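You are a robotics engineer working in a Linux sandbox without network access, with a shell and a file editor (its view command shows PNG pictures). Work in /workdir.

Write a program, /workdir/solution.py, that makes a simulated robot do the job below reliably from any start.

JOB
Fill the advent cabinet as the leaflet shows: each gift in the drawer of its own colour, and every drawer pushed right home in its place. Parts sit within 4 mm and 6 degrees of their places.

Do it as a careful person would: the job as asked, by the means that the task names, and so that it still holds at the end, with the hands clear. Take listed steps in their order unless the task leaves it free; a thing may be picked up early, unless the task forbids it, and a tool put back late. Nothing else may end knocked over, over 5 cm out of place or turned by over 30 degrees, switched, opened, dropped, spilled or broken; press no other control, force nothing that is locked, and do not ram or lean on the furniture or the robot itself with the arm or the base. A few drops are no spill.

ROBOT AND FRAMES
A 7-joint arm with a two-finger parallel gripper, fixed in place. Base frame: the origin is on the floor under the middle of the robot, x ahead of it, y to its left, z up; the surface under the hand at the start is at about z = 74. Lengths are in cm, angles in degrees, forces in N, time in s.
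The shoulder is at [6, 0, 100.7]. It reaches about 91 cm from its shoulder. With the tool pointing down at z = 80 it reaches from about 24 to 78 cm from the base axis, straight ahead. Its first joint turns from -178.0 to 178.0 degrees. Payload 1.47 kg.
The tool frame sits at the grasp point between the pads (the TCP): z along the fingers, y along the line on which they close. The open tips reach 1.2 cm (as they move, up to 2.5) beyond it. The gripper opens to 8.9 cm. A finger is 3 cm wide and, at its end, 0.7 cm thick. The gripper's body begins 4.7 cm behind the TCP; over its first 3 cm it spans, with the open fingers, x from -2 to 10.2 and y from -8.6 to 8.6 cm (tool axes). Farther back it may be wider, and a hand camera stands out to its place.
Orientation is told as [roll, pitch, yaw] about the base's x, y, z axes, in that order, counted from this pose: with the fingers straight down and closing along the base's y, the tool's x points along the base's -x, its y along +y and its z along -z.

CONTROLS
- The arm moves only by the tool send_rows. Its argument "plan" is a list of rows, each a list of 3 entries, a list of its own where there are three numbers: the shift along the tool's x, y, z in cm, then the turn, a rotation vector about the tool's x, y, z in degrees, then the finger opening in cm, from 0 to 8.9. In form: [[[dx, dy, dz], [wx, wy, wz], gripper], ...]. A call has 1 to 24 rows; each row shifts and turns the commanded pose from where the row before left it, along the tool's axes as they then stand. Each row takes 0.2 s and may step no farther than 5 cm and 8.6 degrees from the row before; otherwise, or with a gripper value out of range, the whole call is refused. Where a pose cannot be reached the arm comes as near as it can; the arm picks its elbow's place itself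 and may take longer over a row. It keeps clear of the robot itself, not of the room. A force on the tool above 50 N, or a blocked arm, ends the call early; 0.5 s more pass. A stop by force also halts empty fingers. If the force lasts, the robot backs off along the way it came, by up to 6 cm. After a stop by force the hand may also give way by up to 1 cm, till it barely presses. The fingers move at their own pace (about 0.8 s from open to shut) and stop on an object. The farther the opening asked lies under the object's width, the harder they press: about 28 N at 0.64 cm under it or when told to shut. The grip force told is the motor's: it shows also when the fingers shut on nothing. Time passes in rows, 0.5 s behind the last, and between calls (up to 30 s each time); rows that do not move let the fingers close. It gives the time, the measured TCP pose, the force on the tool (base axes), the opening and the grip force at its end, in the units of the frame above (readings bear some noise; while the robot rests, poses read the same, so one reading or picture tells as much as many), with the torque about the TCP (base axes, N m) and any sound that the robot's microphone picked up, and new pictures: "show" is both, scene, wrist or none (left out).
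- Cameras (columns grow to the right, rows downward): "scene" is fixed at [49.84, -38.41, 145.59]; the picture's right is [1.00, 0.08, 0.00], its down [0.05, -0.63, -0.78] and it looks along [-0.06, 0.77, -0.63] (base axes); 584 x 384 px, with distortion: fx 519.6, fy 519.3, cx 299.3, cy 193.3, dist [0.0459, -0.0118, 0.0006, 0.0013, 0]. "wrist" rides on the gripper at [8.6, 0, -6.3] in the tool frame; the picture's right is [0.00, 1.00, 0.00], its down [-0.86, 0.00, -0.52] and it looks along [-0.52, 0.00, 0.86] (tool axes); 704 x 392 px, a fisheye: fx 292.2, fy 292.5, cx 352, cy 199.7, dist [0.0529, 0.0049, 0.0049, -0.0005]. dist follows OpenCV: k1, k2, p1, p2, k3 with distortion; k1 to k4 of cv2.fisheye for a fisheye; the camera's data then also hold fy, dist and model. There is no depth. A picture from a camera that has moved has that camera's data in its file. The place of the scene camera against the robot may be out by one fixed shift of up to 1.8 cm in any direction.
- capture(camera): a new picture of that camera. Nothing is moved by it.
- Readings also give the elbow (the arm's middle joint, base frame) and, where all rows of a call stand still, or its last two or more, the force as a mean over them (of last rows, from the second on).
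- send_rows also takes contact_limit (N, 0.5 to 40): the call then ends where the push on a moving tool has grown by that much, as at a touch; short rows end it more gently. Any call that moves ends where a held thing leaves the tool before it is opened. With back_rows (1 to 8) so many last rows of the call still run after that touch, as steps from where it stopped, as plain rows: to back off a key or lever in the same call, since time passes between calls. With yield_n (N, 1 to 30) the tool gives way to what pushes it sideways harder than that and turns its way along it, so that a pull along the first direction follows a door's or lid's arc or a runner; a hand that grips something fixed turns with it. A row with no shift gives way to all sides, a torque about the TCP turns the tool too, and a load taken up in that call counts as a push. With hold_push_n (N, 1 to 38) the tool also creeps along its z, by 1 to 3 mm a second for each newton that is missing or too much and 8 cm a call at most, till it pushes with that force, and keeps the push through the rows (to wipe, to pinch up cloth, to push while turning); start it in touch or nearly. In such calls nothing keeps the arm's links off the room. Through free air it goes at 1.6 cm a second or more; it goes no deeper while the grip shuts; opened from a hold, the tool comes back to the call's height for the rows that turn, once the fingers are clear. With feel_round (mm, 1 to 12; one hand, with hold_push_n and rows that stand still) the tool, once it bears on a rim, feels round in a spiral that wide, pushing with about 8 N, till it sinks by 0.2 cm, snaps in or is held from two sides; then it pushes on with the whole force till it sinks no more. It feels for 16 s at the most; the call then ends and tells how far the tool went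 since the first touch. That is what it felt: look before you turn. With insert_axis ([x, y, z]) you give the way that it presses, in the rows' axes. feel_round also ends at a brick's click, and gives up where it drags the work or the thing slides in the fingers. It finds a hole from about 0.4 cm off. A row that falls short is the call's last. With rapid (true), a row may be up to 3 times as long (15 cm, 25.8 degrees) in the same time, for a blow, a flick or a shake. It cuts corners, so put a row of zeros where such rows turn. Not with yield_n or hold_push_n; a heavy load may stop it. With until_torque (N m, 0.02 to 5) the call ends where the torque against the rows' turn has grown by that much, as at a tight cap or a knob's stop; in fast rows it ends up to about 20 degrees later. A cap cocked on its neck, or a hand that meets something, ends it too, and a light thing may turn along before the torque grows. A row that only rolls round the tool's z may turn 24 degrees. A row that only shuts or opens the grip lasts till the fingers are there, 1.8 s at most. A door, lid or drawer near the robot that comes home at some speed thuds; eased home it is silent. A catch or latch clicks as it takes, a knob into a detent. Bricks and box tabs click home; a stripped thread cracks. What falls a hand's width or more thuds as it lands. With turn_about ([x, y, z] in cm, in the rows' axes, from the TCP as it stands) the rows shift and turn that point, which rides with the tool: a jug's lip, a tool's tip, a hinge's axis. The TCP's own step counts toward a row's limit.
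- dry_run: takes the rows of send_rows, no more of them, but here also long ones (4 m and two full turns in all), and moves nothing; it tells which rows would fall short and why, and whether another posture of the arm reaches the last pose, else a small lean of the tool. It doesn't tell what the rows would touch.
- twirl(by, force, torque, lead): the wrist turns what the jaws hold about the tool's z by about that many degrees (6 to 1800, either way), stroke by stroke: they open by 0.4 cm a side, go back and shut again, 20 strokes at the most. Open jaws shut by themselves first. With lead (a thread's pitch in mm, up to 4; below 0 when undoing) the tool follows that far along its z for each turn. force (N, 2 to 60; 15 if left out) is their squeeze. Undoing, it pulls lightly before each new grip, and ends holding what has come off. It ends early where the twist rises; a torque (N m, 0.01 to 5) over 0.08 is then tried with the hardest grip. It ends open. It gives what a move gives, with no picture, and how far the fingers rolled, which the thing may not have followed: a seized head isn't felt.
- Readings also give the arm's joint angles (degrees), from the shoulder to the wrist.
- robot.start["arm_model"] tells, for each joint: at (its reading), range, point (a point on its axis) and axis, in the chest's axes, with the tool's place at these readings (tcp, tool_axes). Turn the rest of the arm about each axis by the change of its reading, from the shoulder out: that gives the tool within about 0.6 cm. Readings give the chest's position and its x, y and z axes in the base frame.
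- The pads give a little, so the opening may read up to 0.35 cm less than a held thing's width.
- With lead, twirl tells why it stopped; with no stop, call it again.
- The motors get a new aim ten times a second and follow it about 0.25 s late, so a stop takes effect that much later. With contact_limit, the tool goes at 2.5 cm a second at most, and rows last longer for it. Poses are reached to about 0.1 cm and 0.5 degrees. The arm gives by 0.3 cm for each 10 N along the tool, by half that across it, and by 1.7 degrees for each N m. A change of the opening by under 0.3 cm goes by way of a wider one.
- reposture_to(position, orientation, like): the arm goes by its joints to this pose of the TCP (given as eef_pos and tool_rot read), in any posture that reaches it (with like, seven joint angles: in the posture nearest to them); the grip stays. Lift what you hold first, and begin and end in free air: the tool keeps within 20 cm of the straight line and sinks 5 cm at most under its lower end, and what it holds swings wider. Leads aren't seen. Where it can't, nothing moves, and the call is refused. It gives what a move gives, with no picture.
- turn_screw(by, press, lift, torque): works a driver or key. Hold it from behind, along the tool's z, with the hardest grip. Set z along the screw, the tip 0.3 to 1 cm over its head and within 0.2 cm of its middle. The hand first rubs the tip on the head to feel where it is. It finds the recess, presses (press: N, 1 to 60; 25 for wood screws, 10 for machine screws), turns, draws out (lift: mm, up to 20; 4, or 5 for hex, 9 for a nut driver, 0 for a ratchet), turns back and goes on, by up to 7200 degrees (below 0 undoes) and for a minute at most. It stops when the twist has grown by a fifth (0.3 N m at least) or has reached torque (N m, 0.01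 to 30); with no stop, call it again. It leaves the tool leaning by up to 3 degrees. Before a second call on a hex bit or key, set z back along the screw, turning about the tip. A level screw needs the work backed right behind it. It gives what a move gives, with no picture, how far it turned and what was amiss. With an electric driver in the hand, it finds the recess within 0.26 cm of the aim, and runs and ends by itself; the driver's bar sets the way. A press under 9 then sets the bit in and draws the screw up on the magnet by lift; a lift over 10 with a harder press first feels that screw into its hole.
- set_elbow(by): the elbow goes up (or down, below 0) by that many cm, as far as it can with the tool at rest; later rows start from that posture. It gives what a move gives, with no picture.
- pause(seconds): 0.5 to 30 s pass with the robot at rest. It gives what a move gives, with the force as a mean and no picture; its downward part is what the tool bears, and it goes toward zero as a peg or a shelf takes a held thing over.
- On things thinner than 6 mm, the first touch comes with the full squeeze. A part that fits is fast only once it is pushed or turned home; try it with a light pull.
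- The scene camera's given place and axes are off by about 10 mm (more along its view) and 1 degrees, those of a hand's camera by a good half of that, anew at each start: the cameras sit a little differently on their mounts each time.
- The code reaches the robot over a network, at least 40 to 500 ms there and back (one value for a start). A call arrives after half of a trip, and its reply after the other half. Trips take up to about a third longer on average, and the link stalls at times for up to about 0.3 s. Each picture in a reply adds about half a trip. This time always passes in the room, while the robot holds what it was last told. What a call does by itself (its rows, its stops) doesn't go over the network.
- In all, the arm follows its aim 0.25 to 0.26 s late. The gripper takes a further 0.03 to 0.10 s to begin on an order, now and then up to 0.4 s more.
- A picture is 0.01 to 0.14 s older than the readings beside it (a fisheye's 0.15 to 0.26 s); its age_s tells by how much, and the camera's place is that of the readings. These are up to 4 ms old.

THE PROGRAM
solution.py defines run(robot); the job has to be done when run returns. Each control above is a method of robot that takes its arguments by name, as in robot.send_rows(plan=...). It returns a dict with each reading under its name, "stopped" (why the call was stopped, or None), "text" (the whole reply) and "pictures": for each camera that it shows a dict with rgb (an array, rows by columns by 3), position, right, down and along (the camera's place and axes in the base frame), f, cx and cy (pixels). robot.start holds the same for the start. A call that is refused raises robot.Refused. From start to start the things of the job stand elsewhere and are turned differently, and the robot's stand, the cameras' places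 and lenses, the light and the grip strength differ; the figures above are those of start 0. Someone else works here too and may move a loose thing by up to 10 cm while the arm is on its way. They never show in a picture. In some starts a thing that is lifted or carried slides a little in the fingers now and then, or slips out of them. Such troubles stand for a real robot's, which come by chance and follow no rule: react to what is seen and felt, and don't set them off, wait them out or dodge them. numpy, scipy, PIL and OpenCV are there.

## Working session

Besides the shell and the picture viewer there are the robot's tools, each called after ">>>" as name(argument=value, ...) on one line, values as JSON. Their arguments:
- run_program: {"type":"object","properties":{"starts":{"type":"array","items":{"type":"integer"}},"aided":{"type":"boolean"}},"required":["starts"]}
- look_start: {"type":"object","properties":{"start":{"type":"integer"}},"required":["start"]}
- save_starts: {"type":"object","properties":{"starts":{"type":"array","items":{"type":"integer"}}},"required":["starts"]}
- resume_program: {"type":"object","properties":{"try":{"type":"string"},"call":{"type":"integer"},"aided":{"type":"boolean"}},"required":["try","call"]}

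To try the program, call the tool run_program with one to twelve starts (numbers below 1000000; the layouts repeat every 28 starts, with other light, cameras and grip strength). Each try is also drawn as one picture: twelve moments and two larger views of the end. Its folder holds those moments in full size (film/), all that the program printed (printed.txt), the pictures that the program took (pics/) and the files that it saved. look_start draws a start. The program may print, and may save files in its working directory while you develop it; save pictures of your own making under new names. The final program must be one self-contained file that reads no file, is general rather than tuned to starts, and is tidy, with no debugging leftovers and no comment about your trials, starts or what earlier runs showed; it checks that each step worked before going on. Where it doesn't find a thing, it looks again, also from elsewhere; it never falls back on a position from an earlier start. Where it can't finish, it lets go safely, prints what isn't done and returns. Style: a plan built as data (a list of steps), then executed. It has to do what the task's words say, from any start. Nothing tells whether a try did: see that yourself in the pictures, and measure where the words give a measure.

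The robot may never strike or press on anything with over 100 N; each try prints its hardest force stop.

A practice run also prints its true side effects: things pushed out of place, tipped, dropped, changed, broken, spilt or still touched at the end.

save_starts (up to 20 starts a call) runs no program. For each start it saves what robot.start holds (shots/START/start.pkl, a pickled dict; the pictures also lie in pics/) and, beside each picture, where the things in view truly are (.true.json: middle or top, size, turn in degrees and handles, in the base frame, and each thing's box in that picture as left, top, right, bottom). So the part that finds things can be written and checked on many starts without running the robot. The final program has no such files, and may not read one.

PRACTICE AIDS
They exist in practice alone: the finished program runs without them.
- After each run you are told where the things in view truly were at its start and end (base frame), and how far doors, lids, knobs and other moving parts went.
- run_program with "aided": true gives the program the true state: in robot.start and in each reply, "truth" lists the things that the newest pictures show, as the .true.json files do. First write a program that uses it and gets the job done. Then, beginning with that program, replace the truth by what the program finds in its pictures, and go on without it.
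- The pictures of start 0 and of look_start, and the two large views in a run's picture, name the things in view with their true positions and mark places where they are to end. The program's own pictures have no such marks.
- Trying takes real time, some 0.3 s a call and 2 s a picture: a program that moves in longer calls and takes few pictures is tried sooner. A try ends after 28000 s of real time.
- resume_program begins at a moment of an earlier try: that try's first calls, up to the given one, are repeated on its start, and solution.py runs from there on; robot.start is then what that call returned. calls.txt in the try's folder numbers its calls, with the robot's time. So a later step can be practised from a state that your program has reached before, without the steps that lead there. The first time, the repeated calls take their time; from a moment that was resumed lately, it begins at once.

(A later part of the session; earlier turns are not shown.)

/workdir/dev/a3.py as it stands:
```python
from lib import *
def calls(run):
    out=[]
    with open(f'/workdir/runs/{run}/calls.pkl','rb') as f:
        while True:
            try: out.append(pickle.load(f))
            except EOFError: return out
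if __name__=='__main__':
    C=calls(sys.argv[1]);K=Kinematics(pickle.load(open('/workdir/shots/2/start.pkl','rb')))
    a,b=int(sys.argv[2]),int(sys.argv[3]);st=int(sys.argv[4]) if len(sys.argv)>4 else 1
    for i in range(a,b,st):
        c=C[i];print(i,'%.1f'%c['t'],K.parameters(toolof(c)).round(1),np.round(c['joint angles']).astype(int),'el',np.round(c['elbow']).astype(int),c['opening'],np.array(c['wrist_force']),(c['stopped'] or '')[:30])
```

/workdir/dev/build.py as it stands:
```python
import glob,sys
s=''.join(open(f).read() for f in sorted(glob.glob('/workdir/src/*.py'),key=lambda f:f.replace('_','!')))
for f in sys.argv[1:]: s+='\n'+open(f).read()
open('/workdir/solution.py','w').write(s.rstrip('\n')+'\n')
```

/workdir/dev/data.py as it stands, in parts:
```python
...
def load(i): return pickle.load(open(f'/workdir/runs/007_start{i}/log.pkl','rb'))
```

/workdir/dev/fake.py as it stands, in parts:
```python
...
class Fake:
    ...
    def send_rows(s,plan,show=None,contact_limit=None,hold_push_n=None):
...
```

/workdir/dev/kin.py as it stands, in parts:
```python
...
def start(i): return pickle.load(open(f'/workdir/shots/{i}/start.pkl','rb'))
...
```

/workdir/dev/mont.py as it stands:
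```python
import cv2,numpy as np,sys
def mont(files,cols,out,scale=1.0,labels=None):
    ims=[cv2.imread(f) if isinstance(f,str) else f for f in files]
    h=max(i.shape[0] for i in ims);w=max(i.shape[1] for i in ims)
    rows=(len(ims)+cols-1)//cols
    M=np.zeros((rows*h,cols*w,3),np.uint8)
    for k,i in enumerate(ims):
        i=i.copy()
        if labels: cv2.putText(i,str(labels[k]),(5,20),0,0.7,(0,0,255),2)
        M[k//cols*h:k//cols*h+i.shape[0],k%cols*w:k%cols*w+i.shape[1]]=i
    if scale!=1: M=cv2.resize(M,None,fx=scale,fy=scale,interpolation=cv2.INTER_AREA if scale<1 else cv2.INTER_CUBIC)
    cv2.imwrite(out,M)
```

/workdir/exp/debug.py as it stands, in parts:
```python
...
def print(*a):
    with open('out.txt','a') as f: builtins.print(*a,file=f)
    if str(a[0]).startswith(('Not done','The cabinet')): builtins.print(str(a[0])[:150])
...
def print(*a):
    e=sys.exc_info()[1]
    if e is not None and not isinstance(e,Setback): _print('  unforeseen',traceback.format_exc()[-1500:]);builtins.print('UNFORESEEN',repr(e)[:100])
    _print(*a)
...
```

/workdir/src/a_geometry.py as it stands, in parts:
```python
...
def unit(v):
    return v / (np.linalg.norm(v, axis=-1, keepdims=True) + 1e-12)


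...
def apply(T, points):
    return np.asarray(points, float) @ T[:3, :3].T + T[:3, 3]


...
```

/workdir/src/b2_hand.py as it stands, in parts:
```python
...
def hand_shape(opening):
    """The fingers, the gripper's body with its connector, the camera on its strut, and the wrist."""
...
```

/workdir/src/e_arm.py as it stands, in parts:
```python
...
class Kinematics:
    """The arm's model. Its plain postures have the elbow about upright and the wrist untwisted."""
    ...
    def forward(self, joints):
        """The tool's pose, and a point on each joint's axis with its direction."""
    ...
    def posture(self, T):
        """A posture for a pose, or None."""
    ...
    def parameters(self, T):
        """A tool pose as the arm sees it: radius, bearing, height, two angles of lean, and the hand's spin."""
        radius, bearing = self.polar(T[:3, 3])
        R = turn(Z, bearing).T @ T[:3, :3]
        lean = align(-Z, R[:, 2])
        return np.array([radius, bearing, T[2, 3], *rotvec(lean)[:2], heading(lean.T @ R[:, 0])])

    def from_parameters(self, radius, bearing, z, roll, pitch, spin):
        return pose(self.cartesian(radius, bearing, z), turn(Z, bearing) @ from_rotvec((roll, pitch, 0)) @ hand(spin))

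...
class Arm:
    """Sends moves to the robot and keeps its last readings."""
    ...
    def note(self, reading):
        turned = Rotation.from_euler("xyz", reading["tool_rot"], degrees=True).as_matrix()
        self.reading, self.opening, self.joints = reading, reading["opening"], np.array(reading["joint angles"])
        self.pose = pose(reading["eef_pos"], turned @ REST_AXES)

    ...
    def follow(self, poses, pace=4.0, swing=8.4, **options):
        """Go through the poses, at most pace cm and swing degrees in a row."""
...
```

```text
put the orange gift into its drawer
centre the orange gift
slide the orange drawer into its cell
push the orange drawer home
put the purple gift into its drawer
centre the purple gift
slide the purple drawer into its cell
push the purple drawer home
check the cabinet
The cabinet is filled.

start 141: the program ran to its end; ended at 1137 s after 541 calls; force stops 0; side effects: none; picture: runs/033_start141/film.png
truly, at the start (base frame, cm): advent cabinet middle [65.7, 16.0, 83.2], turned -31.0 degrees; red drawer middle [51.9, 38.2, 76.7], turned -172.0 degrees; red ribbon reel middle [33.5, -8.9, 75.4], turned 68.0 degrees; green drawer middle [33.2, 6.8, 76.4], turned -165.0 degrees; green ink cube middle [63.9, -3.3, 75.8], turned -91.0 degrees; yellow drawer middle [51.3, -10.5, 76.7], turned -156.0 degrees; yellow glitter pot middle [40.7, 19.8, 75.9], turned 38.0 degrees; blue drawer middle [36.0, 45.1, 76.7], turned -48.0 degrees; blue tiny parcel middle [30.9, 26.3, 74.9], turned -92.0 degrees; pink drawer middle [41.6, -11.0, 76.7], turned 87.0 degrees; pink ink cube middle [43.3, 44.2, 75.8], turned 166.0 degrees; teal drawer middle [58.4, 54.4, 75.8], turned -98.0 degrees; teal glitter pot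 middle [45.1, 51.6, 75.0], turned 80.0 degrees; orange drawer middle [40.0, 34.2, 76.7], turned 93.0 degrees; orange tiny parcel middle [60.2, 1.7, 75.8], turned 73.0 degrees; purple drawer middle [50.3, -0.2, 76.7], turned 97.0 degrees
truly, at the end (base frame, cm): advent cabinet middle [60.2, 19.8, 83.5], turned -89.0 degrees; red drawer middle [58.2, 27.8, 84.5], turned -89.0 degrees; green drawer middle [58.4, 22.4, 84.5], turned -89.0 degrees; yellow drawer middle [58.5, 17.1, 84.5], turned -89.0 degrees; blue drawer middle [58.6, 11.7, 84.5], turned -89.0 degrees; pink drawer middle [58.2, 27.7, 80.3], turned -89.0 degrees; teal drawer middle [58.4, 22.3, 80.3], turned -89.0 degrees; orange drawer middle [58.5, 17.0, 80.3], turned -89.0 degrees; purple drawer middle [58.6, 11.6, 80.3], turned -89.0 degrees; black project board middle [49.5, 17.0, 74.4], turned -90.0 degrees
find the things
stand the cabinet on the board
put the red gift into its drawer
centre the red gift
slide the red drawer into its cell
push the red drawer home
put the green gift into its drawer
centre the green gift
slide the green drawer into its cell
push the green drawer home
put the yellow gift into its drawer
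centre the yellow gift
slide the yellow drawer into its cell
push the yellow drawer home
put the blue gift into its drawer
  the fingers met something on their way to the blue gift
put the blue gift into its drawer
centre the blue gift
slide the blue drawer into its cell
push the blue drawer home
push the blue drawer home
put the pink gift into its drawer
centre the pink gift
slide the pink drawer into its cell
push the pink drawer home
put the teal gift into its drawer
centre the teal gift
slide the teal drawer into its cell
push the teal drawer home
put the orange gift into its drawer
centre the orange gift
slide the orange drawer into its cell
push the orange drawer home
put the purple gift into its drawer
centre the purple gift
slide the purple drawer into its cell
push the purple drawer home
check the cabinet
The cabinet is filled.

start 142: the program ran to its end; ended at 1236 s after 607 calls; force stops 0; side effects: none; picture: runs/033_start142/film.png
truly, at the start (base frame, cm): advent cabinet middle [40.6, 50.5, 83.5], turned -45.0 degrees; red drawer middle [24.5, 59.1, 76.7], turned -45.0 degrees; red ribbon reel middle [21.1, 41.4, 75.8], turned 29.0 degrees; green drawer middle [38.7, 25.9, 76.7], turned 127.0 degrees; green ink cube middle [51.3, 52.2, 74.9], turned -145.0 degrees; yellow drawer middle [61.1, 25.7, 76.5], turned 91.0 degrees; yellow glitter pot middle [30.3, 44.5, 75.9], turned 72.0 degrees; blue drawer middle [7.5, 55.9, 76.7], turned 80.0 degrees; blue tiny parcel middle [35.1, 32.5, 75.8], turned -160.0 degrees; pink drawer middle [44.1, 17.9, 76.7], turned 179.0 degrees; pink ink cube middle [15.0, 39.1, 75.3], turned 46.0 degrees; teal drawer middle [18.3, 65.3, 76.7], turned -45.0 degrees; teal glitter pot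 middle [15.5, 71.1, 75.0], turned 5.0 degrees; orange drawer middle [18.2, 49.1, 76.7], turned 56.0 degrees; orange tiny parcel middle [39.7, 34.6, 75.8], turned 50.0 degrees; purple drawer middle [54.1, 35.7, 76.7], turned 134.0 degrees
truly, at the end (base frame, cm): advent cabinet middle [39.2, 49.1, 83.5], turned -44.0 degrees; red drawer middle [32.2, 53.4, 84.5], turned -44.0 degrees; green drawer middle [36.1, 49.6, 84.5], turned -44.0 degrees; yellow drawer middle [39.8, 46.0, 84.5], turned -44.0 degrees; blue drawer middle [43.7, 42.2, 84.5], turned -44.0 degrees; pink drawer middle [32.2, 53.5, 80.3], turned -44.0 degrees; teal drawer middle [36.0, 49.7, 80.3], turned -44.0 degrees; orange drawer middle [40.0, 45.9, 80.3], turned -44.0 degrees; purple drawer middle [43.8, 42.2, 80.3], turned -44.0 degrees; black project board middle [33.6, 43.5, 74.4], turned -45.0 degrees
find the things
stand the cabinet on the board
put the red gift into its drawer
centre the red gift
slide the red drawer into its cell
push the red drawer home
put the green gift into its drawer
centre the green gift
slide the green drawer into its cell
push the green drawer home
put the yellow gift into its drawer
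  the yellow drawer slipped out of the fingers
put the yellow gift into its drawer
centre the yellow gift
slide the yellow drawer into its cell
push the yellow drawer home
put the blue gift into its drawer
centre the blue gift
slide the blue drawer into its cell
push the blue drawer home
put the pink gift into its drawer
  the pink gift slipped out of the fingers
put the pink gift into its drawer
centre the pink gift
slide the pink drawer into its cell
push the pink drawer home
put the teal gift into its drawer
centre the teal gift
slide the teal drawer into its cell
push the teal drawer home
put the orange gift into its drawer
  the orange gift slipped out of the fingers
put the orange gift into its drawer
centre the orange gift
slide the orange drawer into its cell
push the orange drawer home
put the purple gift into its drawer
centre the purple gift
slide the purple drawer into its cell
push the purple drawer home
check the cabinet
push the green drawer home
The cabinet is filled.

start 143: the program ran to its end; ended at 1132 s after 550 calls; force stops 0; side effects: none; picture: runs/033_start143/film.png
truly, at the start (base frame, cm): advent cabinet middle [33.1, 60.5, 83.2], turned -125.0 degrees; red drawer middle [17.4, 59.1, 76.7], turned -45.0 degrees; red ribbon reel middle [33.0, 41.5, 75.8], turned 76.0 degrees; green drawer middle [29.2, 24.4, 76.7], turned 138.0 degrees; green ink cube middle [23.1, 63.4, 75.8], turned -37.0 degrees; yellow drawer middle [48.9, 28.0, 76.7], turned -90.0 degrees; yellow glitter pot middle [19.3, 27.9, 75.4], turned -127.0 degrees; blue drawer middle [-6.1, 72.4, 75.8], turned -110.0 degrees; blue tiny parcel middle [14.7, 47.1, 75.8], turned -92.0 degrees; pink drawer middle [39.1, 19.0, 76.7], turned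 -45.0 degrees; pink ink cube middle [26.2, 33.1, 75.8], turned 71.0 degrees; teal drawer middle [7.1, 68.4, 76.7], turned -15.0 degrees; teal glitter pot middle [3.1, 41.0, 75.2], turned -43.0 degrees; orange drawer middle [6.1, 52.9, 76.7], turned 70.0 degrees; orange tiny parcel middle [25.4, 46.6, 75.8], turned 126.0 degrees; purple drawer middle [42.1, 34.4, 76.7], turned -45.0 degrees
truly, at the end (base frame, cm): advent cabinet middle [34.0, 51.1, 83.5], turned -45.0 degrees; red drawer middle [27.1, 55.5, 84.5], turned -45.0 degrees; green drawer middle [30.9, 51.7, 84.5], turned -45.0 degrees; yellow drawer middle [34.6, 48.0, 84.5], turned -45.0 degrees; blue drawer middle [38.5, 44.1, 84.5], turned -45.0 degrees; pink drawer middle [27.1, 55.6, 80.3], turned -45.0 degrees; teal drawer middle [30.9, 51.7, 80.3], turned -45.0 degrees; orange drawer middle [34.6, 48.0, 80.3], turned -45.0 degrees; purple drawer middle [38.4, 44.2, 80.3], turned -45.0 degrees; black project board middle [26.5, 43.5, 74.4], turned -45.0 degrees
find the things
stand the cabinet on the board
  the fingers didn't close squarely on the red gift
stand the cabinet on the board
put the red gift into its drawer
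centre the red gift
slide the red drawer into its cell
push the red drawer home
put the green gift into its drawer
centre the green gift
slide the green drawer into its cell
push the green drawer home
put the yellow gift into its drawer
centre the yellow gift
slide the yellow drawer into its cell
push the yellow drawer home
put the blue gift into its drawer
centre the blue gift
slide the blue drawer into its cell
push the blue drawer home
put the pink gift into its drawer
centre the pink gift
slide the pink drawer into its cell
push the pink drawer home
put the teal gift into its drawer
  there is no free way
put the teal gift into its drawer
  there is no free way
put the teal gift into its drawer
centre the teal gift
slide the teal drawer into its cell
push the teal drawer home
put the orange gift into its drawer
  the fingers met something on their way to the orange gift
put the orange gift into its drawer
centre the orange gift
slide the orange drawer into its cell
push the orange drawer home
put the purple gift into its drawer
centre the purple gift
slide the purple drawer into its cell
push the purple drawer home
check the cabinet
The cabinet is filled.

start 144: the program ran to its end; ended at 982 s after 516 calls; force stops 0; side effects: none; picture: runs/033_start144/film.png
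truly, at the start (base frame, cm): advent cabinet middle [33.7, 54.2, 83.5], turned 0.0 degrees; red drawer middle [16.2, 48.9, 76.7], turned 0.0 degrees; red ribbon reel middle [39.8, 63.6, 74.9], turned 165.0 degrees; green drawer middle [51.1, 35.7, 76.7], turned 0.0 degrees; green ink cube middle [21.6, 28.1, 75.3], turned 178.0 degrees; yellow drawer middle [63.7, 45.6, 76.7], turned -47.0 degrees; yellow glitter pot middle [5.6, 68.2, 75.0], turned -96.0 degrees; blue drawer middle [5.7, 39.2, 76.7], turned 63.0 degrees; blue tiny parcel middle [50.1, 42.2, 75.8], turned -102.0 degrees; pink drawer middle [64.8, 29.3, 76.7], turned -94.0 degrees; pink ink cube middle [56.2, 50.9, 75.8], turned 9.0 degrees; teal drawer middle [7.5, 49.0, 76.7], turned 0.0 degrees; teal glitter pot middle [33.7, 45.3, 75.9], turned 9.0 degrees; orange drawer middle [18.7, 37.5, 76.7], turned 18.0 degrees; orange tiny parcel middle [23.7, 44.7, 75.8], turned -167.0 degrees; purple drawer middle [51.2, 48.7, 76.7], turned 0.0 degrees
truly, at the end (base frame, cm): advent cabinet middle [31.0, 54.5, 83.5], turned -1.0 degrees; red drawer middle [23.0, 52.8, 84.5], turned -1.0 degrees; green drawer middle [28.3, 52.8, 84.5], turned -1.0 degrees; yellow drawer middle [33.7, 52.7, 84.5], turned -1.0 degrees; blue drawer middle [39.0, 52.7, 84.5], turned 0.0 degrees; pink drawer middle [22.9, 52.8, 80.3], turned -1.0 degrees; teal drawer middle [28.4, 52.8, 80.3], turned -1.0 degrees; orange drawer middle [33.7, 52.7, 80.3], turned 0.0 degrees; purple drawer middle [39.0, 52.7, 80.3], turned -1.0 degrees; black project board middle [33.7, 44.2, 74.4], turned 0.0 degrees
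find the things
stand the cabinet on the board
put the red gift into its drawer
centre the red gift
slide the red drawer into its cell
push the red drawer home
put the green gift into its drawer
centre the green gift
slide the green drawer into its cell
push the green drawer home
put the yellow gift into its drawer
centre the yellow gift
slide the yellow drawer into its cell
push the yellow drawer home
put the blue gift into its drawer
centre the blue gift
slide the blue drawer into its cell
push the blue drawer home
put the pink gift into its drawer
centre the pink gift
slide the pink drawer into its cell
push the pink drawer home
put the teal gift into its drawer
centre the teal gift
slide the teal drawer into its cell
push the teal drawer home
put the orange gift into its drawer
centre the orange gift
slide the orange drawer into its cell
push the orange drawer home
put the purple gift into its drawer
stand the cabinet on the board
centre the purple gift
slide the purple drawer into its cell
push the purple drawer home
check the cabinet
The cabinet is filled.

start 145: the program ran to its end; ended at 1910 s after 933 calls; force stops 0; side effects: none; picture: runs/033_start145/film.png
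truly, at the start (base frame, cm): advent cabinet middle [43.7, 57.9, 83.3], turned 39.0 degrees; red drawer middle [30.9, 60.9, 76.7], turned 121.0 degrees; red ribbon reel middle [23.2, 63.8, 75.8], turned -54.0 degrees; green drawer middle [47.5, 26.6, 76.7], turned 76.0 degrees; green ink cube middle [40.2, 42.6, 75.8], turned 141.0 degrees; yellow drawer middle [63.2, 30.0, 76.7], turned 4.0 degrees; yellow glitter pot middle [47.2, 41.4, 75.9], turned -60.0 degrees; blue drawer middle [8.3, 57.8, 76.4], turned 97.0 degrees; blue tiny parcel middle [57.5, 44.1, 75.8], turned -108.0 degrees; pink drawer middle [50.2, 15.0, 76.7], turned -47.0 degrees; pink ink cube middle [35.9, 34.9, 75.8], turned -123.0 degrees; teal drawer middle [24.4, 79.4, 75.8], turned 69.0 degrees; teal glitter pot middle [29.8, 30.2, 75.0], turned -73.0 degrees; orange drawer middle [19.8, 47.5, 76.7], turned 16.0 degrees; orange tiny parcel middle [72.9, 16.1, 74.9], turned -124.0 degrees; purple drawer middle [53.3, 34.3, 76.7], turned -50.0 degrees
truly, at the end (base frame, cm): advent cabinet middle [40.6, 56.4, 83.5], turned -45.0 degrees; red drawer middle [33.7, 60.7, 84.5], turned -45.0 degrees; green drawer middle [37.5, 57.0, 84.5], turned -45.0 degrees; yellow drawer middle [41.3, 53.2, 84.5], turned -45.0 degrees; blue drawer middle [45.1, 49.5, 84.5], turned -45.0 degrees; pink drawer middle [33.7, 60.8, 80.3], turned -45.0 degrees; teal drawer middle [37.5, 57.1, 80.3], turned -45.0 degrees; orange drawer middle [41.3, 53.3, 80.3], turned -45.0 degrees; purple drawer middle [45.1, 49.6, 80.3], turned -45.0 degrees; black project board middle [40.7, 43.5, 74.4], turned -45.0 degrees
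find the things
stand the cabinet on the board
put the red gift into its drawer
centre the red gift
slide the red drawer into its cell
push the red drawer home
stand the cabinet on the board
push the red drawer home
put the green gift into its drawer
centre the green gift
slide the green drawer into its cell
push the green drawer home
put the yellow gift into its drawer
centre the yellow gift
slide the yellow drawer into its cell
push the yellow drawer home
put the blue gift into its drawer
centre the blue gift
slide the blue drawer into its cell
push the blue drawer home
put the pink gift into its drawer
centre the pink gift
slide the pink drawer into its cell
stand the cabinet on the board
push the pink drawer home
put the teal gift into its drawer
centre the teal gift
slide the teal drawer into its cell
push the teal drawer home
put the orange gift into its drawer
centre the orange gift
slide the orange drawer into its cell
push the orange drawer home
put the purple gift into its drawer
centre the purple gift
slide the purple drawer into its cell
push the purple drawer home
  the purple drawer isn't in its cell
slide the purple drawer into its cell
  the purple drawer isn't to be seen
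slide the purple drawer into its cell
  the purple drawer isn't to be seen
slide the purple drawer into its cell
  the purple drawer isn't to be seen
slide the purple drawer into its cell
  the purple drawer isn't to be seen
slide the purple drawer into its cell
  the purple drawer isn't to be seen
slide the purple drawer into its cell
  the purple drawer isn't to be seen
check the cabinet
push the blue drawer home
slide the purple drawer into its cell
  the purple drawer isn't to be seen
slide the purple drawer into its cell
  the purple drawer isn't to be seen
slide the purple drawer into its cell
  the purple drawer isn't to be seen
slide the purple drawer into its cell
  the purple drawer isn't to be seen
slide the purple drawer into its cell
  the purple drawer isn't to be seen
check the cabinet
Not done: slide the purple drawer into its cell; push the purple drawer home
```

```bash
cd /workdir/runs/033_start137; ls; ls pics | wc -l; wc -l calls.txt; sed -n '1,3p' calls.txt | cut -c1-300; grep -n -i "reach\|stopp\|block" calls.txt | grep -v "as was asked" | head -8 | cut -c1-400; tail -150 calls.txt | head -24 | cut -c1-200
```

```text
calls.txt
film
film.png
pics
printed.txt
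solution.py
150
572 calls.txt
1 5.5 s send_rows
2 6.9 s send_rows
3 7.8 s send_rows
423 860.5 s send_rows
424 861.3 s send_rows
425 866.0 s send_rows
426 867.5 s send_rows
427 868.3 s send_rows
428 869.1 s send_rows
429 870.0 s send_rows
430 870.9 s send_rows
431 871.7 s send_rows
432 872.5 s send_rows
433 873.4 s send_rows
434 874.3 s send_rows
435 875.1 s send_rows
436 876.0 s send_rows
437 876.8 s send_rows
438 877.6 s send_rows
439 878.5 s send_rows
440 879.4 s send_rows
441 880.2 s send_rows
442 881.1 s send_rows
443 881.9 s send_rows
444 882.8 s send_rows
445 883.7 s send_rows
446 884.5 s send_rows
```

View /workdir/runs/033_start137/film.png

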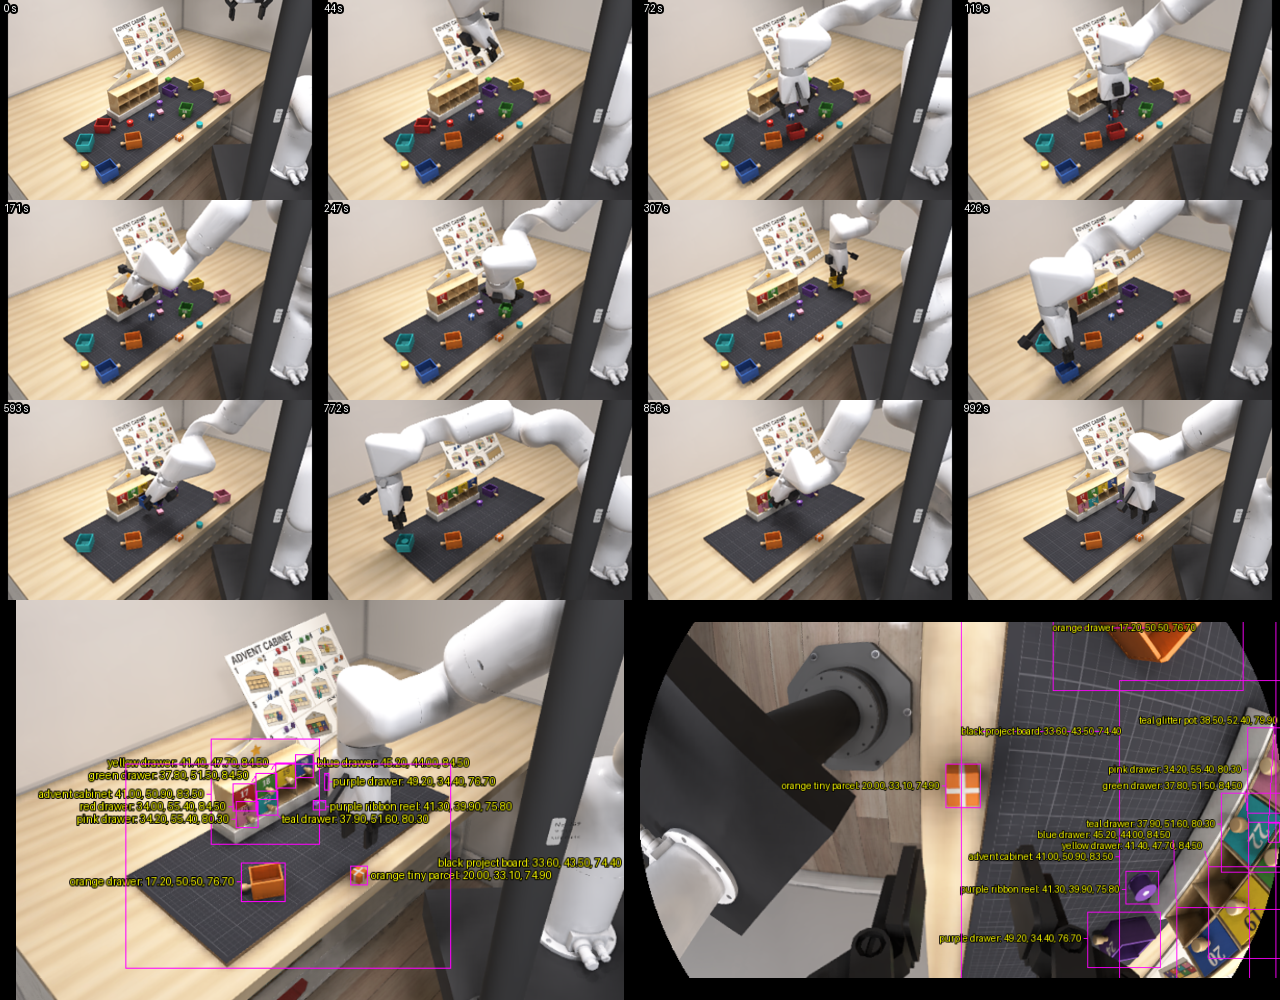

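```bash
cd /workdir; cat > solution.py <<'EOF'
def run(robot):
    print(robot.start["text"][:900])
    for d in ([0,0,-1],[1,0,0],[-1,0,0],[0,1,0],[0,-1,0]):
        r=robot.send_rows(plan=[[d,[0,0,0],4.0]]*2)
        print(d,r["eef_pos"],r["joint angles"],r["stopped"],[(k,v) for k,v in r.items() if k.startswith("out of")])
EOF
```

```text
(no output)
```

>>> resume_program(try="033_start137", call=426)

```text
start 137: the program ran to its end; ended at 873 s after 5 calls; force stops 0; side effects: none; picture: runs/034_start137/film.png
truly, at the start (base frame, cm): advent cabinet middle [40.6, 50.5, 83.5], turned -45.0 degrees; red drawer middle [26.1, 60.6, 76.7], turned -5.0 degrees; red ribbon reel middle [28.3, 51.6, 75.8], turned -74.0 degrees; green drawer middle [33.9, 29.5, 76.7], turned -109.0 degrees; green ink cube middle [61.4, 35.3, 75.8], turned 41.0 degrees; yellow drawer middle [54.6, 23.2, 76.7], turned -154.0 degrees; yellow glitter pot middle [8.1, 64.8, 75.0], turned 84.0 degrees; blue drawer middle [4.4, 56.2, 76.7], turned 37.0 degrees; blue tiny parcel middle [31.7, 43.3, 75.8], turned -8.0 degrees; pink drawer middle [43.4, 13.4, 76.7], turned -158.0 degrees; pink ink cube middle [34.7, 39.8, 75.8], turned -156.0 degrees; teal drawer middle [17.9, 66.3, 76.7], turned 87.0 degrees; teal glitter pot middle [26.6, 24.7, 75.0], turned 79.0 degrees; orange drawer middle [17.2, 50.5, 76.7], turned -169.0 degrees; orange tiny parcel middle [20.0, 33.1, 74.9], turned 140.0 degrees; purple drawer middle [49.2, 34.4, 76.7], turned -45.0 degrees
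truly, at the end (base frame, cm): advent cabinet middle [41.0, 50.9, 83.5], turned -46.0 degrees; red drawer middle [34.0, 55.4, 84.5], turned -46.0 degrees; green drawer middle [37.8, 51.5, 84.5], turned -46.0 degrees; yellow drawer middle [41.4, 47.7, 84.5], turned -46.0 degrees; blue drawer middle [45.2, 44.0, 84.5], turned -46.0 degrees; pink drawer middle [34.2, 55.4, 80.3], turned -46.0 degrees; teal drawer middle [37.9, 51.6, 80.3], turned -46.0 degrees; teal glitter pot middle [38.5, 52.4, 79.9], turned -16.0 degrees; orange drawer middle [17.2, 50.5, 76.7], turned -169.0 degrees; orange tiny parcel middle [20.0, 33.1, 74.9], turned 140.0 degrees; purple drawer middle [49.2, 34.4, 76.7], turned -45.0 degrees; purple ribbon reel middle [41.3, 39.9, 75.8], turned -26.0 degrees; black project board middle [33.6, 43.5, 74.4], turned -45.0 degrees
t: 867.5
eef_pos: [20.23, 33.1, 84.63]
tool_rot: [0.2, 0.2, -41.4]
wrist_force: [-0.1, 0.2, 0.3]
mean force: [0.01, -0.36, 0.03]
ft_torque: [0.01, 0.0, -0.01]
opening: 3.9
grasp_force: 0.1
joint angles: [175.4, 28.5, -108.0, 147.2, 37.5, 48.6, -100.2]
elbow: [-6.09, 5.67, 127.16]
joints allow a turn about the tool's z of: [10.0, -70.0]
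chest position: [-0.0, -0.02, 100.69]
chest axes: [[1.0, 0.0, 0.0], [0.0, 1.0, 0.0], [0.0, 0.0, 1.0]]
[0, 0, -1] [20.2, 33.02, 85.32] [175.6, 31.1, -108.9, 146.8, 39.1, 51.1, -101.6] None [('out of reach, approached as far as the arm can', "row 2 (row 2: the arm would meet the robot's body; short by 1.0 cm and 0.0 degrees)")]
[1, 0, 0] [20.19, 33.03, 85.32] [175.5, 31.1, -108.8, 146.8, 39.1, 51.1, -101.6] None [('out of reach, approached as far as the arm can', "row 1 (row 1: the arm would meet the robot's body; short by 1.0 cm and 0.0 degrees)")]
[-1, 0, 0] [21.69, 31.8, 85.36] [173.7, 32.2, -109.9, 147.6, 40.0, 51.7, -105.4] None []
[0, 1, 0] [22.97, 33.41, 85.28] [165.3, 31.8, -103.2, 143.5, 40.8, 52.2, -106.5] None []
[0, -1, 0] [21.61, 31.82, 85.34] [174.5, 31.6, -110.4, 147.8, 39.3, 51.2, -104.7] None []
```

```bash
cd /workdir; cat > solution.py <<'EOF'
def run(robot):
    r=robot.start
    print(r["eef_pos"],r["tool_rot"],r["joint angles"],r["elbow"])
    for by in (1,1,3,5):
        try:
            r=robot.set_elbow(by=by)
            print(by,r["t"],r["eef_pos"],r["tool_rot"],r["joint angles"],r["elbow"],r["stopped"],[l for l in r["text"].split("\n") if "elbow" in l or "reach" in l])
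        except robot.Refused as e: print("refused",e)
EOF
```

```text
(no output)
```

>>> resume_program(try="033_start137", call=426)

```text
start 137: the program ran to its end; ended at 871 s after 4 calls; force stops 0; side effects: none; picture: runs/035_start137/film.png
truly, at the start (base frame, cm): advent cabinet middle [40.6, 50.5, 83.5], turned -45.0 degrees; red drawer middle [26.1, 60.6, 76.7], turned -5.0 degrees; red ribbon reel middle [28.3, 51.6, 75.8], turned -74.0 degrees; green drawer middle [33.9, 29.5, 76.7], turned -109.0 degrees; green ink cube middle [61.4, 35.3, 75.8], turned 41.0 degrees; yellow drawer middle [54.6, 23.2, 76.7], turned -154.0 degrees; yellow glitter pot middle [8.1, 64.8, 75.0], turned 84.0 degrees; blue drawer middle [4.4, 56.2, 76.7], turned 37.0 degrees; blue tiny parcel middle [31.7, 43.3, 75.8], turned -8.0 degrees; pink drawer middle [43.4, 13.4, 76.7], turned -158.0 degrees; pink ink cube middle [34.7, 39.8, 75.8], turned -156.0 degrees; teal drawer middle [17.9, 66.3, 76.7], turned 87.0 degrees; teal glitter pot middle [26.6, 24.7, 75.0], turned 79.0 degrees; orange drawer middle [17.2, 50.5, 76.7], turned -169.0 degrees; orange tiny parcel middle [20.0, 33.1, 74.9], turned 140.0 degrees; purple drawer middle [49.2, 34.4, 76.7], turned -45.0 degrees
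truly, at the end (base frame, cm): advent cabinet middle [41.0, 50.9, 83.5], turned -46.0 degrees; red drawer middle [34.0, 55.4, 84.5], turned -46.0 degrees; green drawer middle [37.8, 51.5, 84.5], turned -46.0 degrees; yellow drawer middle [41.4, 47.7, 84.5], turned -46.0 degrees; blue drawer middle [45.2, 44.0, 84.5], turned -46.0 degrees; pink drawer middle [34.2, 55.4, 80.3], turned -46.0 degrees; teal drawer middle [37.9, 51.6, 80.3], turned -46.0 degrees; teal glitter pot middle [38.5, 52.4, 79.9], turned -16.0 degrees; orange drawer middle [17.2, 50.5, 76.7], turned -169.0 degrees; orange tiny parcel middle [20.0, 33.1, 74.9], turned 140.0 degrees; purple drawer middle [49.2, 34.4, 76.7], turned -45.0 degrees; purple ribbon reel middle [41.3, 39.9, 75.8], turned -26.0 degrees; black project board middle [33.6, 43.5, 74.4], turned -45.0 degrees
[20.23, 33.1, 84.63] [0.2, 0.2, -41.4] [175.4, 28.5, -108.0, 147.2, 37.5, 48.6, -100.2] [-6.09, 5.67, 127.16]
1 868.4 [20.23, 33.1, 84.63] [0.2, 0.2, -41.4] [175.4, 28.5, -108.0, 147.2, 37.5, 48.6, -100.2] [-6.09, 5.67, 127.16] None ['elbow: [-6.09, 5.67, 127.16]']
1 869.3 [20.23, 33.1, 84.63] [0.2, 0.2, -41.4] [175.4, 28.5, -108.0, 147.2, 37.5, 48.6, -100.2] [-6.09, 5.67, 127.16] None ['elbow: [-6.09, 5.67, 127.16]']
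3 870.2 [20.23, 33.1, 84.63] [0.2, 0.2, -41.4] [175.4, 28.5, -108.0, 147.2, 37.5, 48.6, -100.2] [-6.09, 5.67, 127.16] None ['elbow: [-6.09, 5.67, 127.16]', 'out of reach, approached as far as the arm can: row 1']
5 871.1 [20.23, 33.1, 84.63] [0.2, 0.2, -41.4] [175.4, 28.5, -108.0, 147.2, 37.5, 48.6, -100.2] [-6.09, 5.67, 127.16] None ['elbow: [-6.09, 5.67, 127.16]', 'out of reach, approached as far as the arm can: row 1']
```

```bash
cd /workdir/dev; OMP_NUM_THREADS=1 timeout 300 python - <<'EOF'
from a3 import *
K=Kinematics(pickle.load(open('/workdir/shots/2/start.pkl','rb')))
print(K.low,K.high,pickle.load(open('/workdir/shots/2/start.pkl','rb'))['arm_model']['range'])
def swivel(q):
    T,p,a=K.forward(np.array(q));u=unit(p[5]-K.shoulder);e=p[3]-K.shoulder;e=e-u*(e@u);up=unit(Z-u*u[2]);return np.degrees(np.arctan2(np.cross(up,e)@u,up@e))
for run in ('032_start147','032_start125'):
    C=calls(run)
    print(run,' '.join(('R' if 'reposture' in c['by'] else '')+'%d'%swivel(c['joint angles']) for c in C if 'travel' in c['by'] and 'rest' not in c['by']))
EOF
```

```text
[-165. -106.  -45.   31. -140.  -30. -173.] [165. 108.  45. 173. 140. 168. 173.] [[-175.0, 175.0], [-116.0, 118.0], [-175.0, 175.0], [-3.0, 181.0], [-175.0, 175.0], [-95.0, 178.0], [-175.0, 175.0]]
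032_start147 2 2 -4 2 -2 -5 9 1 3 -2 -5 4 9 -2 -6 -1 -2 -7 0 -5 R0 8 10 14 R0 -2 0 0 2 -2 0 R-1 0 -1 -8 -6 10 49 R0 -4 2 -3 3 -3 4 4 -10 -7 2 R1 -1 0 -2 -1 -12 -35 -16 -21 -28 -29 -29 13 R0 -12 0 -12 -14 -20 R0 2 -1 8 18 R1 1 0 -4 -4 0 0 1 18 0 R0 13 13 -5 -18 -23 R0 5 -5 3 7 -5 -7 0 0 0 -15 -24 R0 27 R0 0 0 0 -1 -1 0 -1 1 0 2 11 15 12 14 12 5 -1 -7 -8 -31 R0 2 3 -10 -9 0 -9 -6 -8 -8 4 0 38 R0 -11 -4
032_start125 -13 -12 -16 R0 0 -5 -8 12 1 0 0 -9 -10 -24 R0 3 1 0 -1 0 7 10 10 R0 29 34 9 17 -5 -5 -5 2 5 2 -4 -18 -17 -21 -12 -1 20 R0 1 0 -17 -27 -39 -36 R0 -1 -2 0 2 -3 10 3 11 11 3 -17 -37 R0 -17 -4 -1 -4 4 13 -4 -23 -23 -11 -4 -3 26 30 R0 0 -1 -41 -47 -28 R0 1 0 2 0 8 8 36 R0 -20 -10 -7 -24 R0 3 0 0 -1 -2 22 R0 0 0 -35 -41 -23 R0 0 0 11 32 32 19 1 -1 0 2 0 2 0 0 3 6 12 R0 1 0
```

```bash
cd /workdir/dev; OMP_NUM_THREADS=1 timeout 300 python - <<'EOF'
from a3 import *
K=Kinematics(pickle.load(open('/workdir/shots/25/start.pkl','rb')))
q=np.array([175.4, 28.5, -108.0, 147.2, 37.5, 48.6, -100.2]);T=K.forward(q)[0];print(K.parameters(T))
for dz,dr in ((0,0),(5,0),(10,0),(17.4,0),(10,8),(17,14)):
    p=K.parameters(T)+[dr,0,dz,0,0,0];G=K.from_parameters(*p);pl=K.posture(G);print(dz,dr,pl)
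    if pl is not None:
        for j in np.linspace(q,pl,5)[1:-1]:
            P=K.forward(j)[0];print('    ',K.parameters(P).round(),'low %.1f'%apply(P,hand_shape(3.9).corners)[:,2].min())
EOF
sed -n 415,432p ../runs/033_start137/calls.txt; grep -c reposture ../runs/033_start137/calls.txt
```

```text
[36.06 66.75 84.66  0.17 -0.31 71.81]
0 0 [ 66.68  -9.54   0.   149.41   0.28  39.83 -72.09]
     [32. 65. 78.  1. 13. 71.] low 74.7
     [30. 68. 76.  6. 16. 68.] low 73.1
     [33. 70. 79.  7. 10. 68.] low 76.2
5 0 [ 66.66 -15.81   0.   145.71   0.23  49.8  -72.04]
     [31. 67. 78.  4. 14. 69.] low 75.1
     [31. 72. 78. 11. 17. 66.] low 74.8
     [33. 72. 83. 10. 10. 67.] low 79.6
10 0 [ 66.66 -20.1    0.   140.63   0.21  59.17 -72.01]
     [32. 69. 79.  6. 15. 68.] low 75.7
     [31. 74. 80. 14. 17. 65.] low 76.6
     [34. 73. 86. 13. 10. 67.] low 83.1
17.4 0 [ 66.65 -23.15   0.   130.84   0.19  72.01 -71.97]
     [33. 71. 80.  9. 15. 67.] low 76.7
     [33. 76. 83. 17. 16. 65.] low 79.5
     [36. 74. 92. 15. 10. 68.] low 88.3
10 8 [ 66.67  -4.43   0.   125.48   0.21  58.65 -71.99]
     [35. 67. 80.  2. 12. 71.] low 77.1
     [36. 70. 80.  6. 15. 69.] low 77.3
     [40. 70. 86.  7. 10. 70.] low 82.8
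17 14 [ 66.68   4.16   0.   103.91   0.19  71.63 -71.94]
     [38. 69. 82.  1. 10. 71.] low 79.3
     [41. 71. 84.  4. 13. 70.] low 80.8
     [46. 70. 91.  5.  9. 71.] low 87.7
415 846.2 s send_rows
416 849.4 s send_rows
417 850.7 s send_rows
418 851.7 s send_rows
419 853.1 s send_rows
420 854.2 s send_rows
421 856.4 s send_rows
422 859.1 s send_rows
423 860.5 s send_rows
424 861.3 s send_rows
425 866.0 s send_rows
426 867.5 s send_rows
427 868.3 s send_rows
428 869.1 s send_rows
429 870.0 s send_rows
430 870.9 s send_rows
431 871.7 s send_rows
432 872.5 s send_rows
10
```

```bash
cd /workdir; cat > exp/elbow.py <<'EOF'

def run(robot):
    np.set_printoptions(precision=2,suppress=True,linewidth=200)
    arm=Arm(robot);K=Kinematics.__new__(Kinematics);K.shoulder=np.array([6,0,100.7])
    def show(tag): r=arm.reading;print(tag,r['t'],r['eef_pos'],r['tool_rot'],r['joint angles'],r['elbow'],r['stopped'],[(k[:12],v) for k,v in r.items() if k.startswith('out of')])
    show('start')
    for by in (10,3):
        arm.note(robot.set_elbow(by=by));show('elbow')
    for p in ([57.7,33,84.4,-29.5,3.2,-96.6],[41.1,36.1,84.4,-26.8,-13,-64.2],[39.1,49.7,84.4,-14.7,-26.2,-29.5],[40.7,57.5,85.7,-7,-29,-13.9],[40.7,57.5,86.7,-7,-29,-13.9]):
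        arm.follow([K.from_parameters(*p)],1.6,2.6);show('go')
    print(robot.dry_run(plan=[[[0,0,-10],[0,0,0],0],[[0,0,-30],[0,0,0],0]]))
    arm.note(robot.set_elbow(by=3));show('elbow')
EOF
python dev/build.py exp/elbow.py
```

```text
(no output)
```

>>> resume_program(try="032_start147", call=219)

```text
start 147: the program ran to its end; ended at 528 s after 9 calls; force stops 0; side effects: none; picture: runs/036_start147/film.png
truly, at the start (base frame, cm): advent cabinet middle [39.1, 47.8, 83.3], turned 49.0 degrees; red drawer middle [14.7, 53.9, 76.7], turned 103.0 degrees; red ribbon reel middle [46.5, 21.7, 75.8], turned -164.0 degrees; green drawer middle [31.6, 22.9, 76.7], turned -1.0 degrees; green ink cube middle [21.7, 44.9, 75.8], turned -103.0 degrees; yellow drawer middle [55.7, 29.2, 76.7], turned -154.0 degrees; yellow glitter pot middle [29.2, 64.3, 75.0], turned 125.0 degrees; blue drawer middle [-4.3, 60.0, 75.8], turned 36.0 degrees; blue tiny parcel middle [19.1, 25.3, 74.9], turned 74.0 degrees; pink drawer middle [42.0, 13.1, 76.7], turned -51.0 degrees; pink ink cube middle [18.4, 41.2, 75.8], turned -41.0 degrees; teal drawer middle [11.5, 75.7, 75.8], turned 87.0 degrees; teal glitter pot middle [34.3, 60.0, 75.0], turned -135.0 degrees; orange drawer middle [7.4, 44.5, 76.7], turned 127.0 degrees; orange tiny parcel middle [34.2, 31.7, 75.8], turned -63.0 degrees; purple drawer middle [46.4, 36.2, 76.7], turned -87.0 degrees
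truly, at the end (base frame, cm): advent cabinet middle [35.6, 45.5, 83.5], turned -46.0 degrees; red drawer middle [28.8, 50.0, 84.5], turned -46.0 degrees; green drawer middle [32.5, 46.2, 84.5], turned -46.0 degrees; yellow drawer middle [55.2, 29.6, 76.7], turned -153.0 degrees; yellow glitter pot middle [55.7, 28.9, 76.3], turned 90.0 degrees; blue drawer middle [-4.3, 60.0, 75.8], turned 36.0 degrees; blue tiny parcel middle [19.1, 25.3, 74.9], turned 74.0 degrees; pink drawer middle [42.0, 13.1, 76.7], turned -51.0 degrees; pink ink cube middle [18.4, 41.2, 75.8], turned -41.0 degrees; teal drawer middle [11.5, 75.7, 75.8], turned 87.0 degrees; teal glitter pot middle [34.3, 60.0, 75.0], turned -135.0 degrees; orange drawer middle [7.4, 44.5, 76.7], turned 127.0 degrees; orange tiny parcel middle [34.2, 31.7, 75.8], turned -63.0 degrees; purple drawer middle [19.6, 61.4, 76.7], turned 68.0 degrees; purple ribbon reel middle [1.8, 67.0, 74.9], turned 145.0 degrees; black project board middle [30.1, 40.0, 74.4], turned -45.0 degrees
start 510.4 [54.39, 31.37, 79.83] [-0.2, 29.7, 116.3] [80.3, 50.7, -48.2, 94.3, 8.1, 55.9, 100.7] [14.13, 23.99, 116.32] None []
elbow 512.1 [54.44, 31.39, 79.9] [-0.2, 29.7, 116.3] [58.3, 40.1, -19.5, 93.7, -19.1, 57.7, 117.6] [19.25, 18.71, 119.8] None [('out of reach', 'row 1')]
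elbow 513.2 [54.44, 31.35, 79.85] [-0.2, 29.7, 116.3] [58.4, 40.2, -19.6, 93.7, -19.0, 57.6, 117.5] [19.25, 18.71, 119.8] None [('out of reach', 'row 1')]
go 514.6 [54.45, 31.49, 84.5] [-0.2, 29.6, 116.3] [58.9, 36.0, -20.0, 92.4, -19.2, 62.8, 115.6] [18.7, 17.22, 121.45] None []
go 518.1 [39.18, 24.27, 84.36] [-0.1, 30.1, 152.1] [66.4, -1.6, -19.8, 144.8, -50.3, 39.6, 115.0] [9.22, 3.22, 129.95] None []
go 522.7 [31.38, 29.82, 84.45] [0.1, 29.9, -160.2] [66.3, -11.1, -17.7, 157.2, -70.4, 18.2, 93.7] [7.12, -1.25, 130.41] None []
go 525.5 [27.84, 34.36, 85.72] [-0.6, 29.5, -136.7] [70.5, -10.8, -20.5, 157.5, -63.5, 6.9, 67.6] [7.45, -1.29, 130.25] None []
go 526.5 [27.89, 34.26, 86.71] [-0.2, 29.9, -136.3] [75.0, -13.5, -24.4, 157.9, -62.3, 9.4, 65.7] [7.5, -2.46, 130.09] None []
{'stopped': None, 'text': 'every row is in reach', 'every row is in reach': '', 'pictures': {}}
elbow 527.9 [27.89, 34.25, 86.71] [-0.2, 29.9, -136.1] [74.9, -13.5, -24.4, 158.0, -62.4, 9.3, 65.6] [7.5, -2.46, 130.09] None [('out of reach', 'row 1')]
```

```bash
cd /workdir/dev; cat tc.py | head -30; ls ../runs/033_start145/pics | wc -l; OMP_NUM_THREADS=1 python - <<'EOF'
import json,glob,numpy as np
F=sorted(glob.glob('/workdir/runs/033_start145/pics/*wrist.json'))
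for f in F[78:100]:
    j=json.load(open(f));print(f.split('/')[-1],np.round(j['position'],1),np.round(j['along'],2))
EOF
```

```text
"""crops of the last picture of each gift before its drawer goes into its cell"""
import sys,json,glob,cv2,numpy as np
from mont import mont
ims=[];lab=[]
for run in sys.argv[1:]:
    rows=[]
    for f in sorted(glob.glob(f'/workdir/runs/{run}/pics/*_wrist.json')):
        j=json.load(open(f));rows.append((f,np.array(j['position']),j['along'],int(f.split('/')[-1].split('_')[0])))
    got=[a for a,b in zip(rows,rows[1:]) if a[2][2]<-.99 and b[2][2]<-.99 and np.linalg.norm(a[1]-b[1])<1.5 and 9<b[3]-a[3]<18 and (abs(a[1][2]-95.8)<.5 or abs(a[1][2]-91.5)<.5)]
    print(run,[g[3] for g in got])
    for g in got[:9]: ims.append(cv2.imread(g[0][:-4]+'png')[130:290,282:422]);lab.append('%s:%d'%(run[-3:],g[3]))
    for _ in range(9-len(got)): ims.append(np.zeros((160,140,3),np.uint8));lab.append('')
mont(ims,9,'/tmp/v.png',1.25,lab)
568
501_wrist.json [61.3 30.4 93.7] [-0.5   0.14 -0.86]
509_wrist.json [52.9 31.4 94.9] [-0.01 -0.02 -1.  ]
517_wrist.json [52.9 31.6 94.8] [-0.01 -0.02 -1.  ]
525_wrist.json [52.6 31.4 94.8] [-0.   -0.02 -1.  ]
527_wrist.json [52.8 31.6 94.8] [-0.   -0.02 -1.  ]
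532_wrist.json [53.2 33.2 89.8] [-0.   -0.02 -1.  ]
535_wrist.json [40.1 44.3 91.4] [-0.01 -0.02 -1.  ]
547_wrist.json [40.3 44.3 91.7] [-0.01 -0.01 -1.  ]
551_wrist.json [ 36.7  40.5 108.2] [-0.07 -0.08 -0.99]
553_wrist.json [ 56.6  48.1 109.8] [-0.06 -0.35 -0.93]
555_wrist.json [ 45.3  49.3 108.4] [-0.07 -0.09 -0.99]
557_wrist.json [ 35.5  35.2 113.1] [ 0.08  0.09 -0.99]
559_wrist.json [  7.8  50.8 113. ] [-0. -0. -1.]
561_wrist.json [ 18.7  71.5 115.1] [-0.03 -0.16 -0.99]
564_wrist.json [ 50.5  61.3 115.1] [-0.11 -0.16 -0.98]
566_wrist.json [ 72.   32.1 115.5] [-0.11 -0.06 -0.99]
568_wrist.json [ 54.8   8.6 113. ] [ 0.07  0.01 -1.  ]
570_wrist.json [ 36.   33.9 112.5] [-0.08  0.08 -0.99]
572_wrist.json [ 49.  -19.9 112.8] [-0.1   0.04 -0.99]
575_wrist.json [ 76.8  -6.5 115. ] [-0.11  0.01 -0.99]
577_wrist.json [ 48.1  24.2 110.4] [-0.44 -0.26 -0.86]
580_wrist.json [ 18.5  47.  110.3] [-0.13 -0.5  -0.85]
```

```bash
cd /workdir/dev; python - <<'EOF'
from mont import mont
P='/workdir/runs/033_start145/pics/%s_wrist.png'
mont([P%n for n in (535,547)],2,'/tmp/v.png',1.0,[535,547])
EOF
```

```text
(no output)
```

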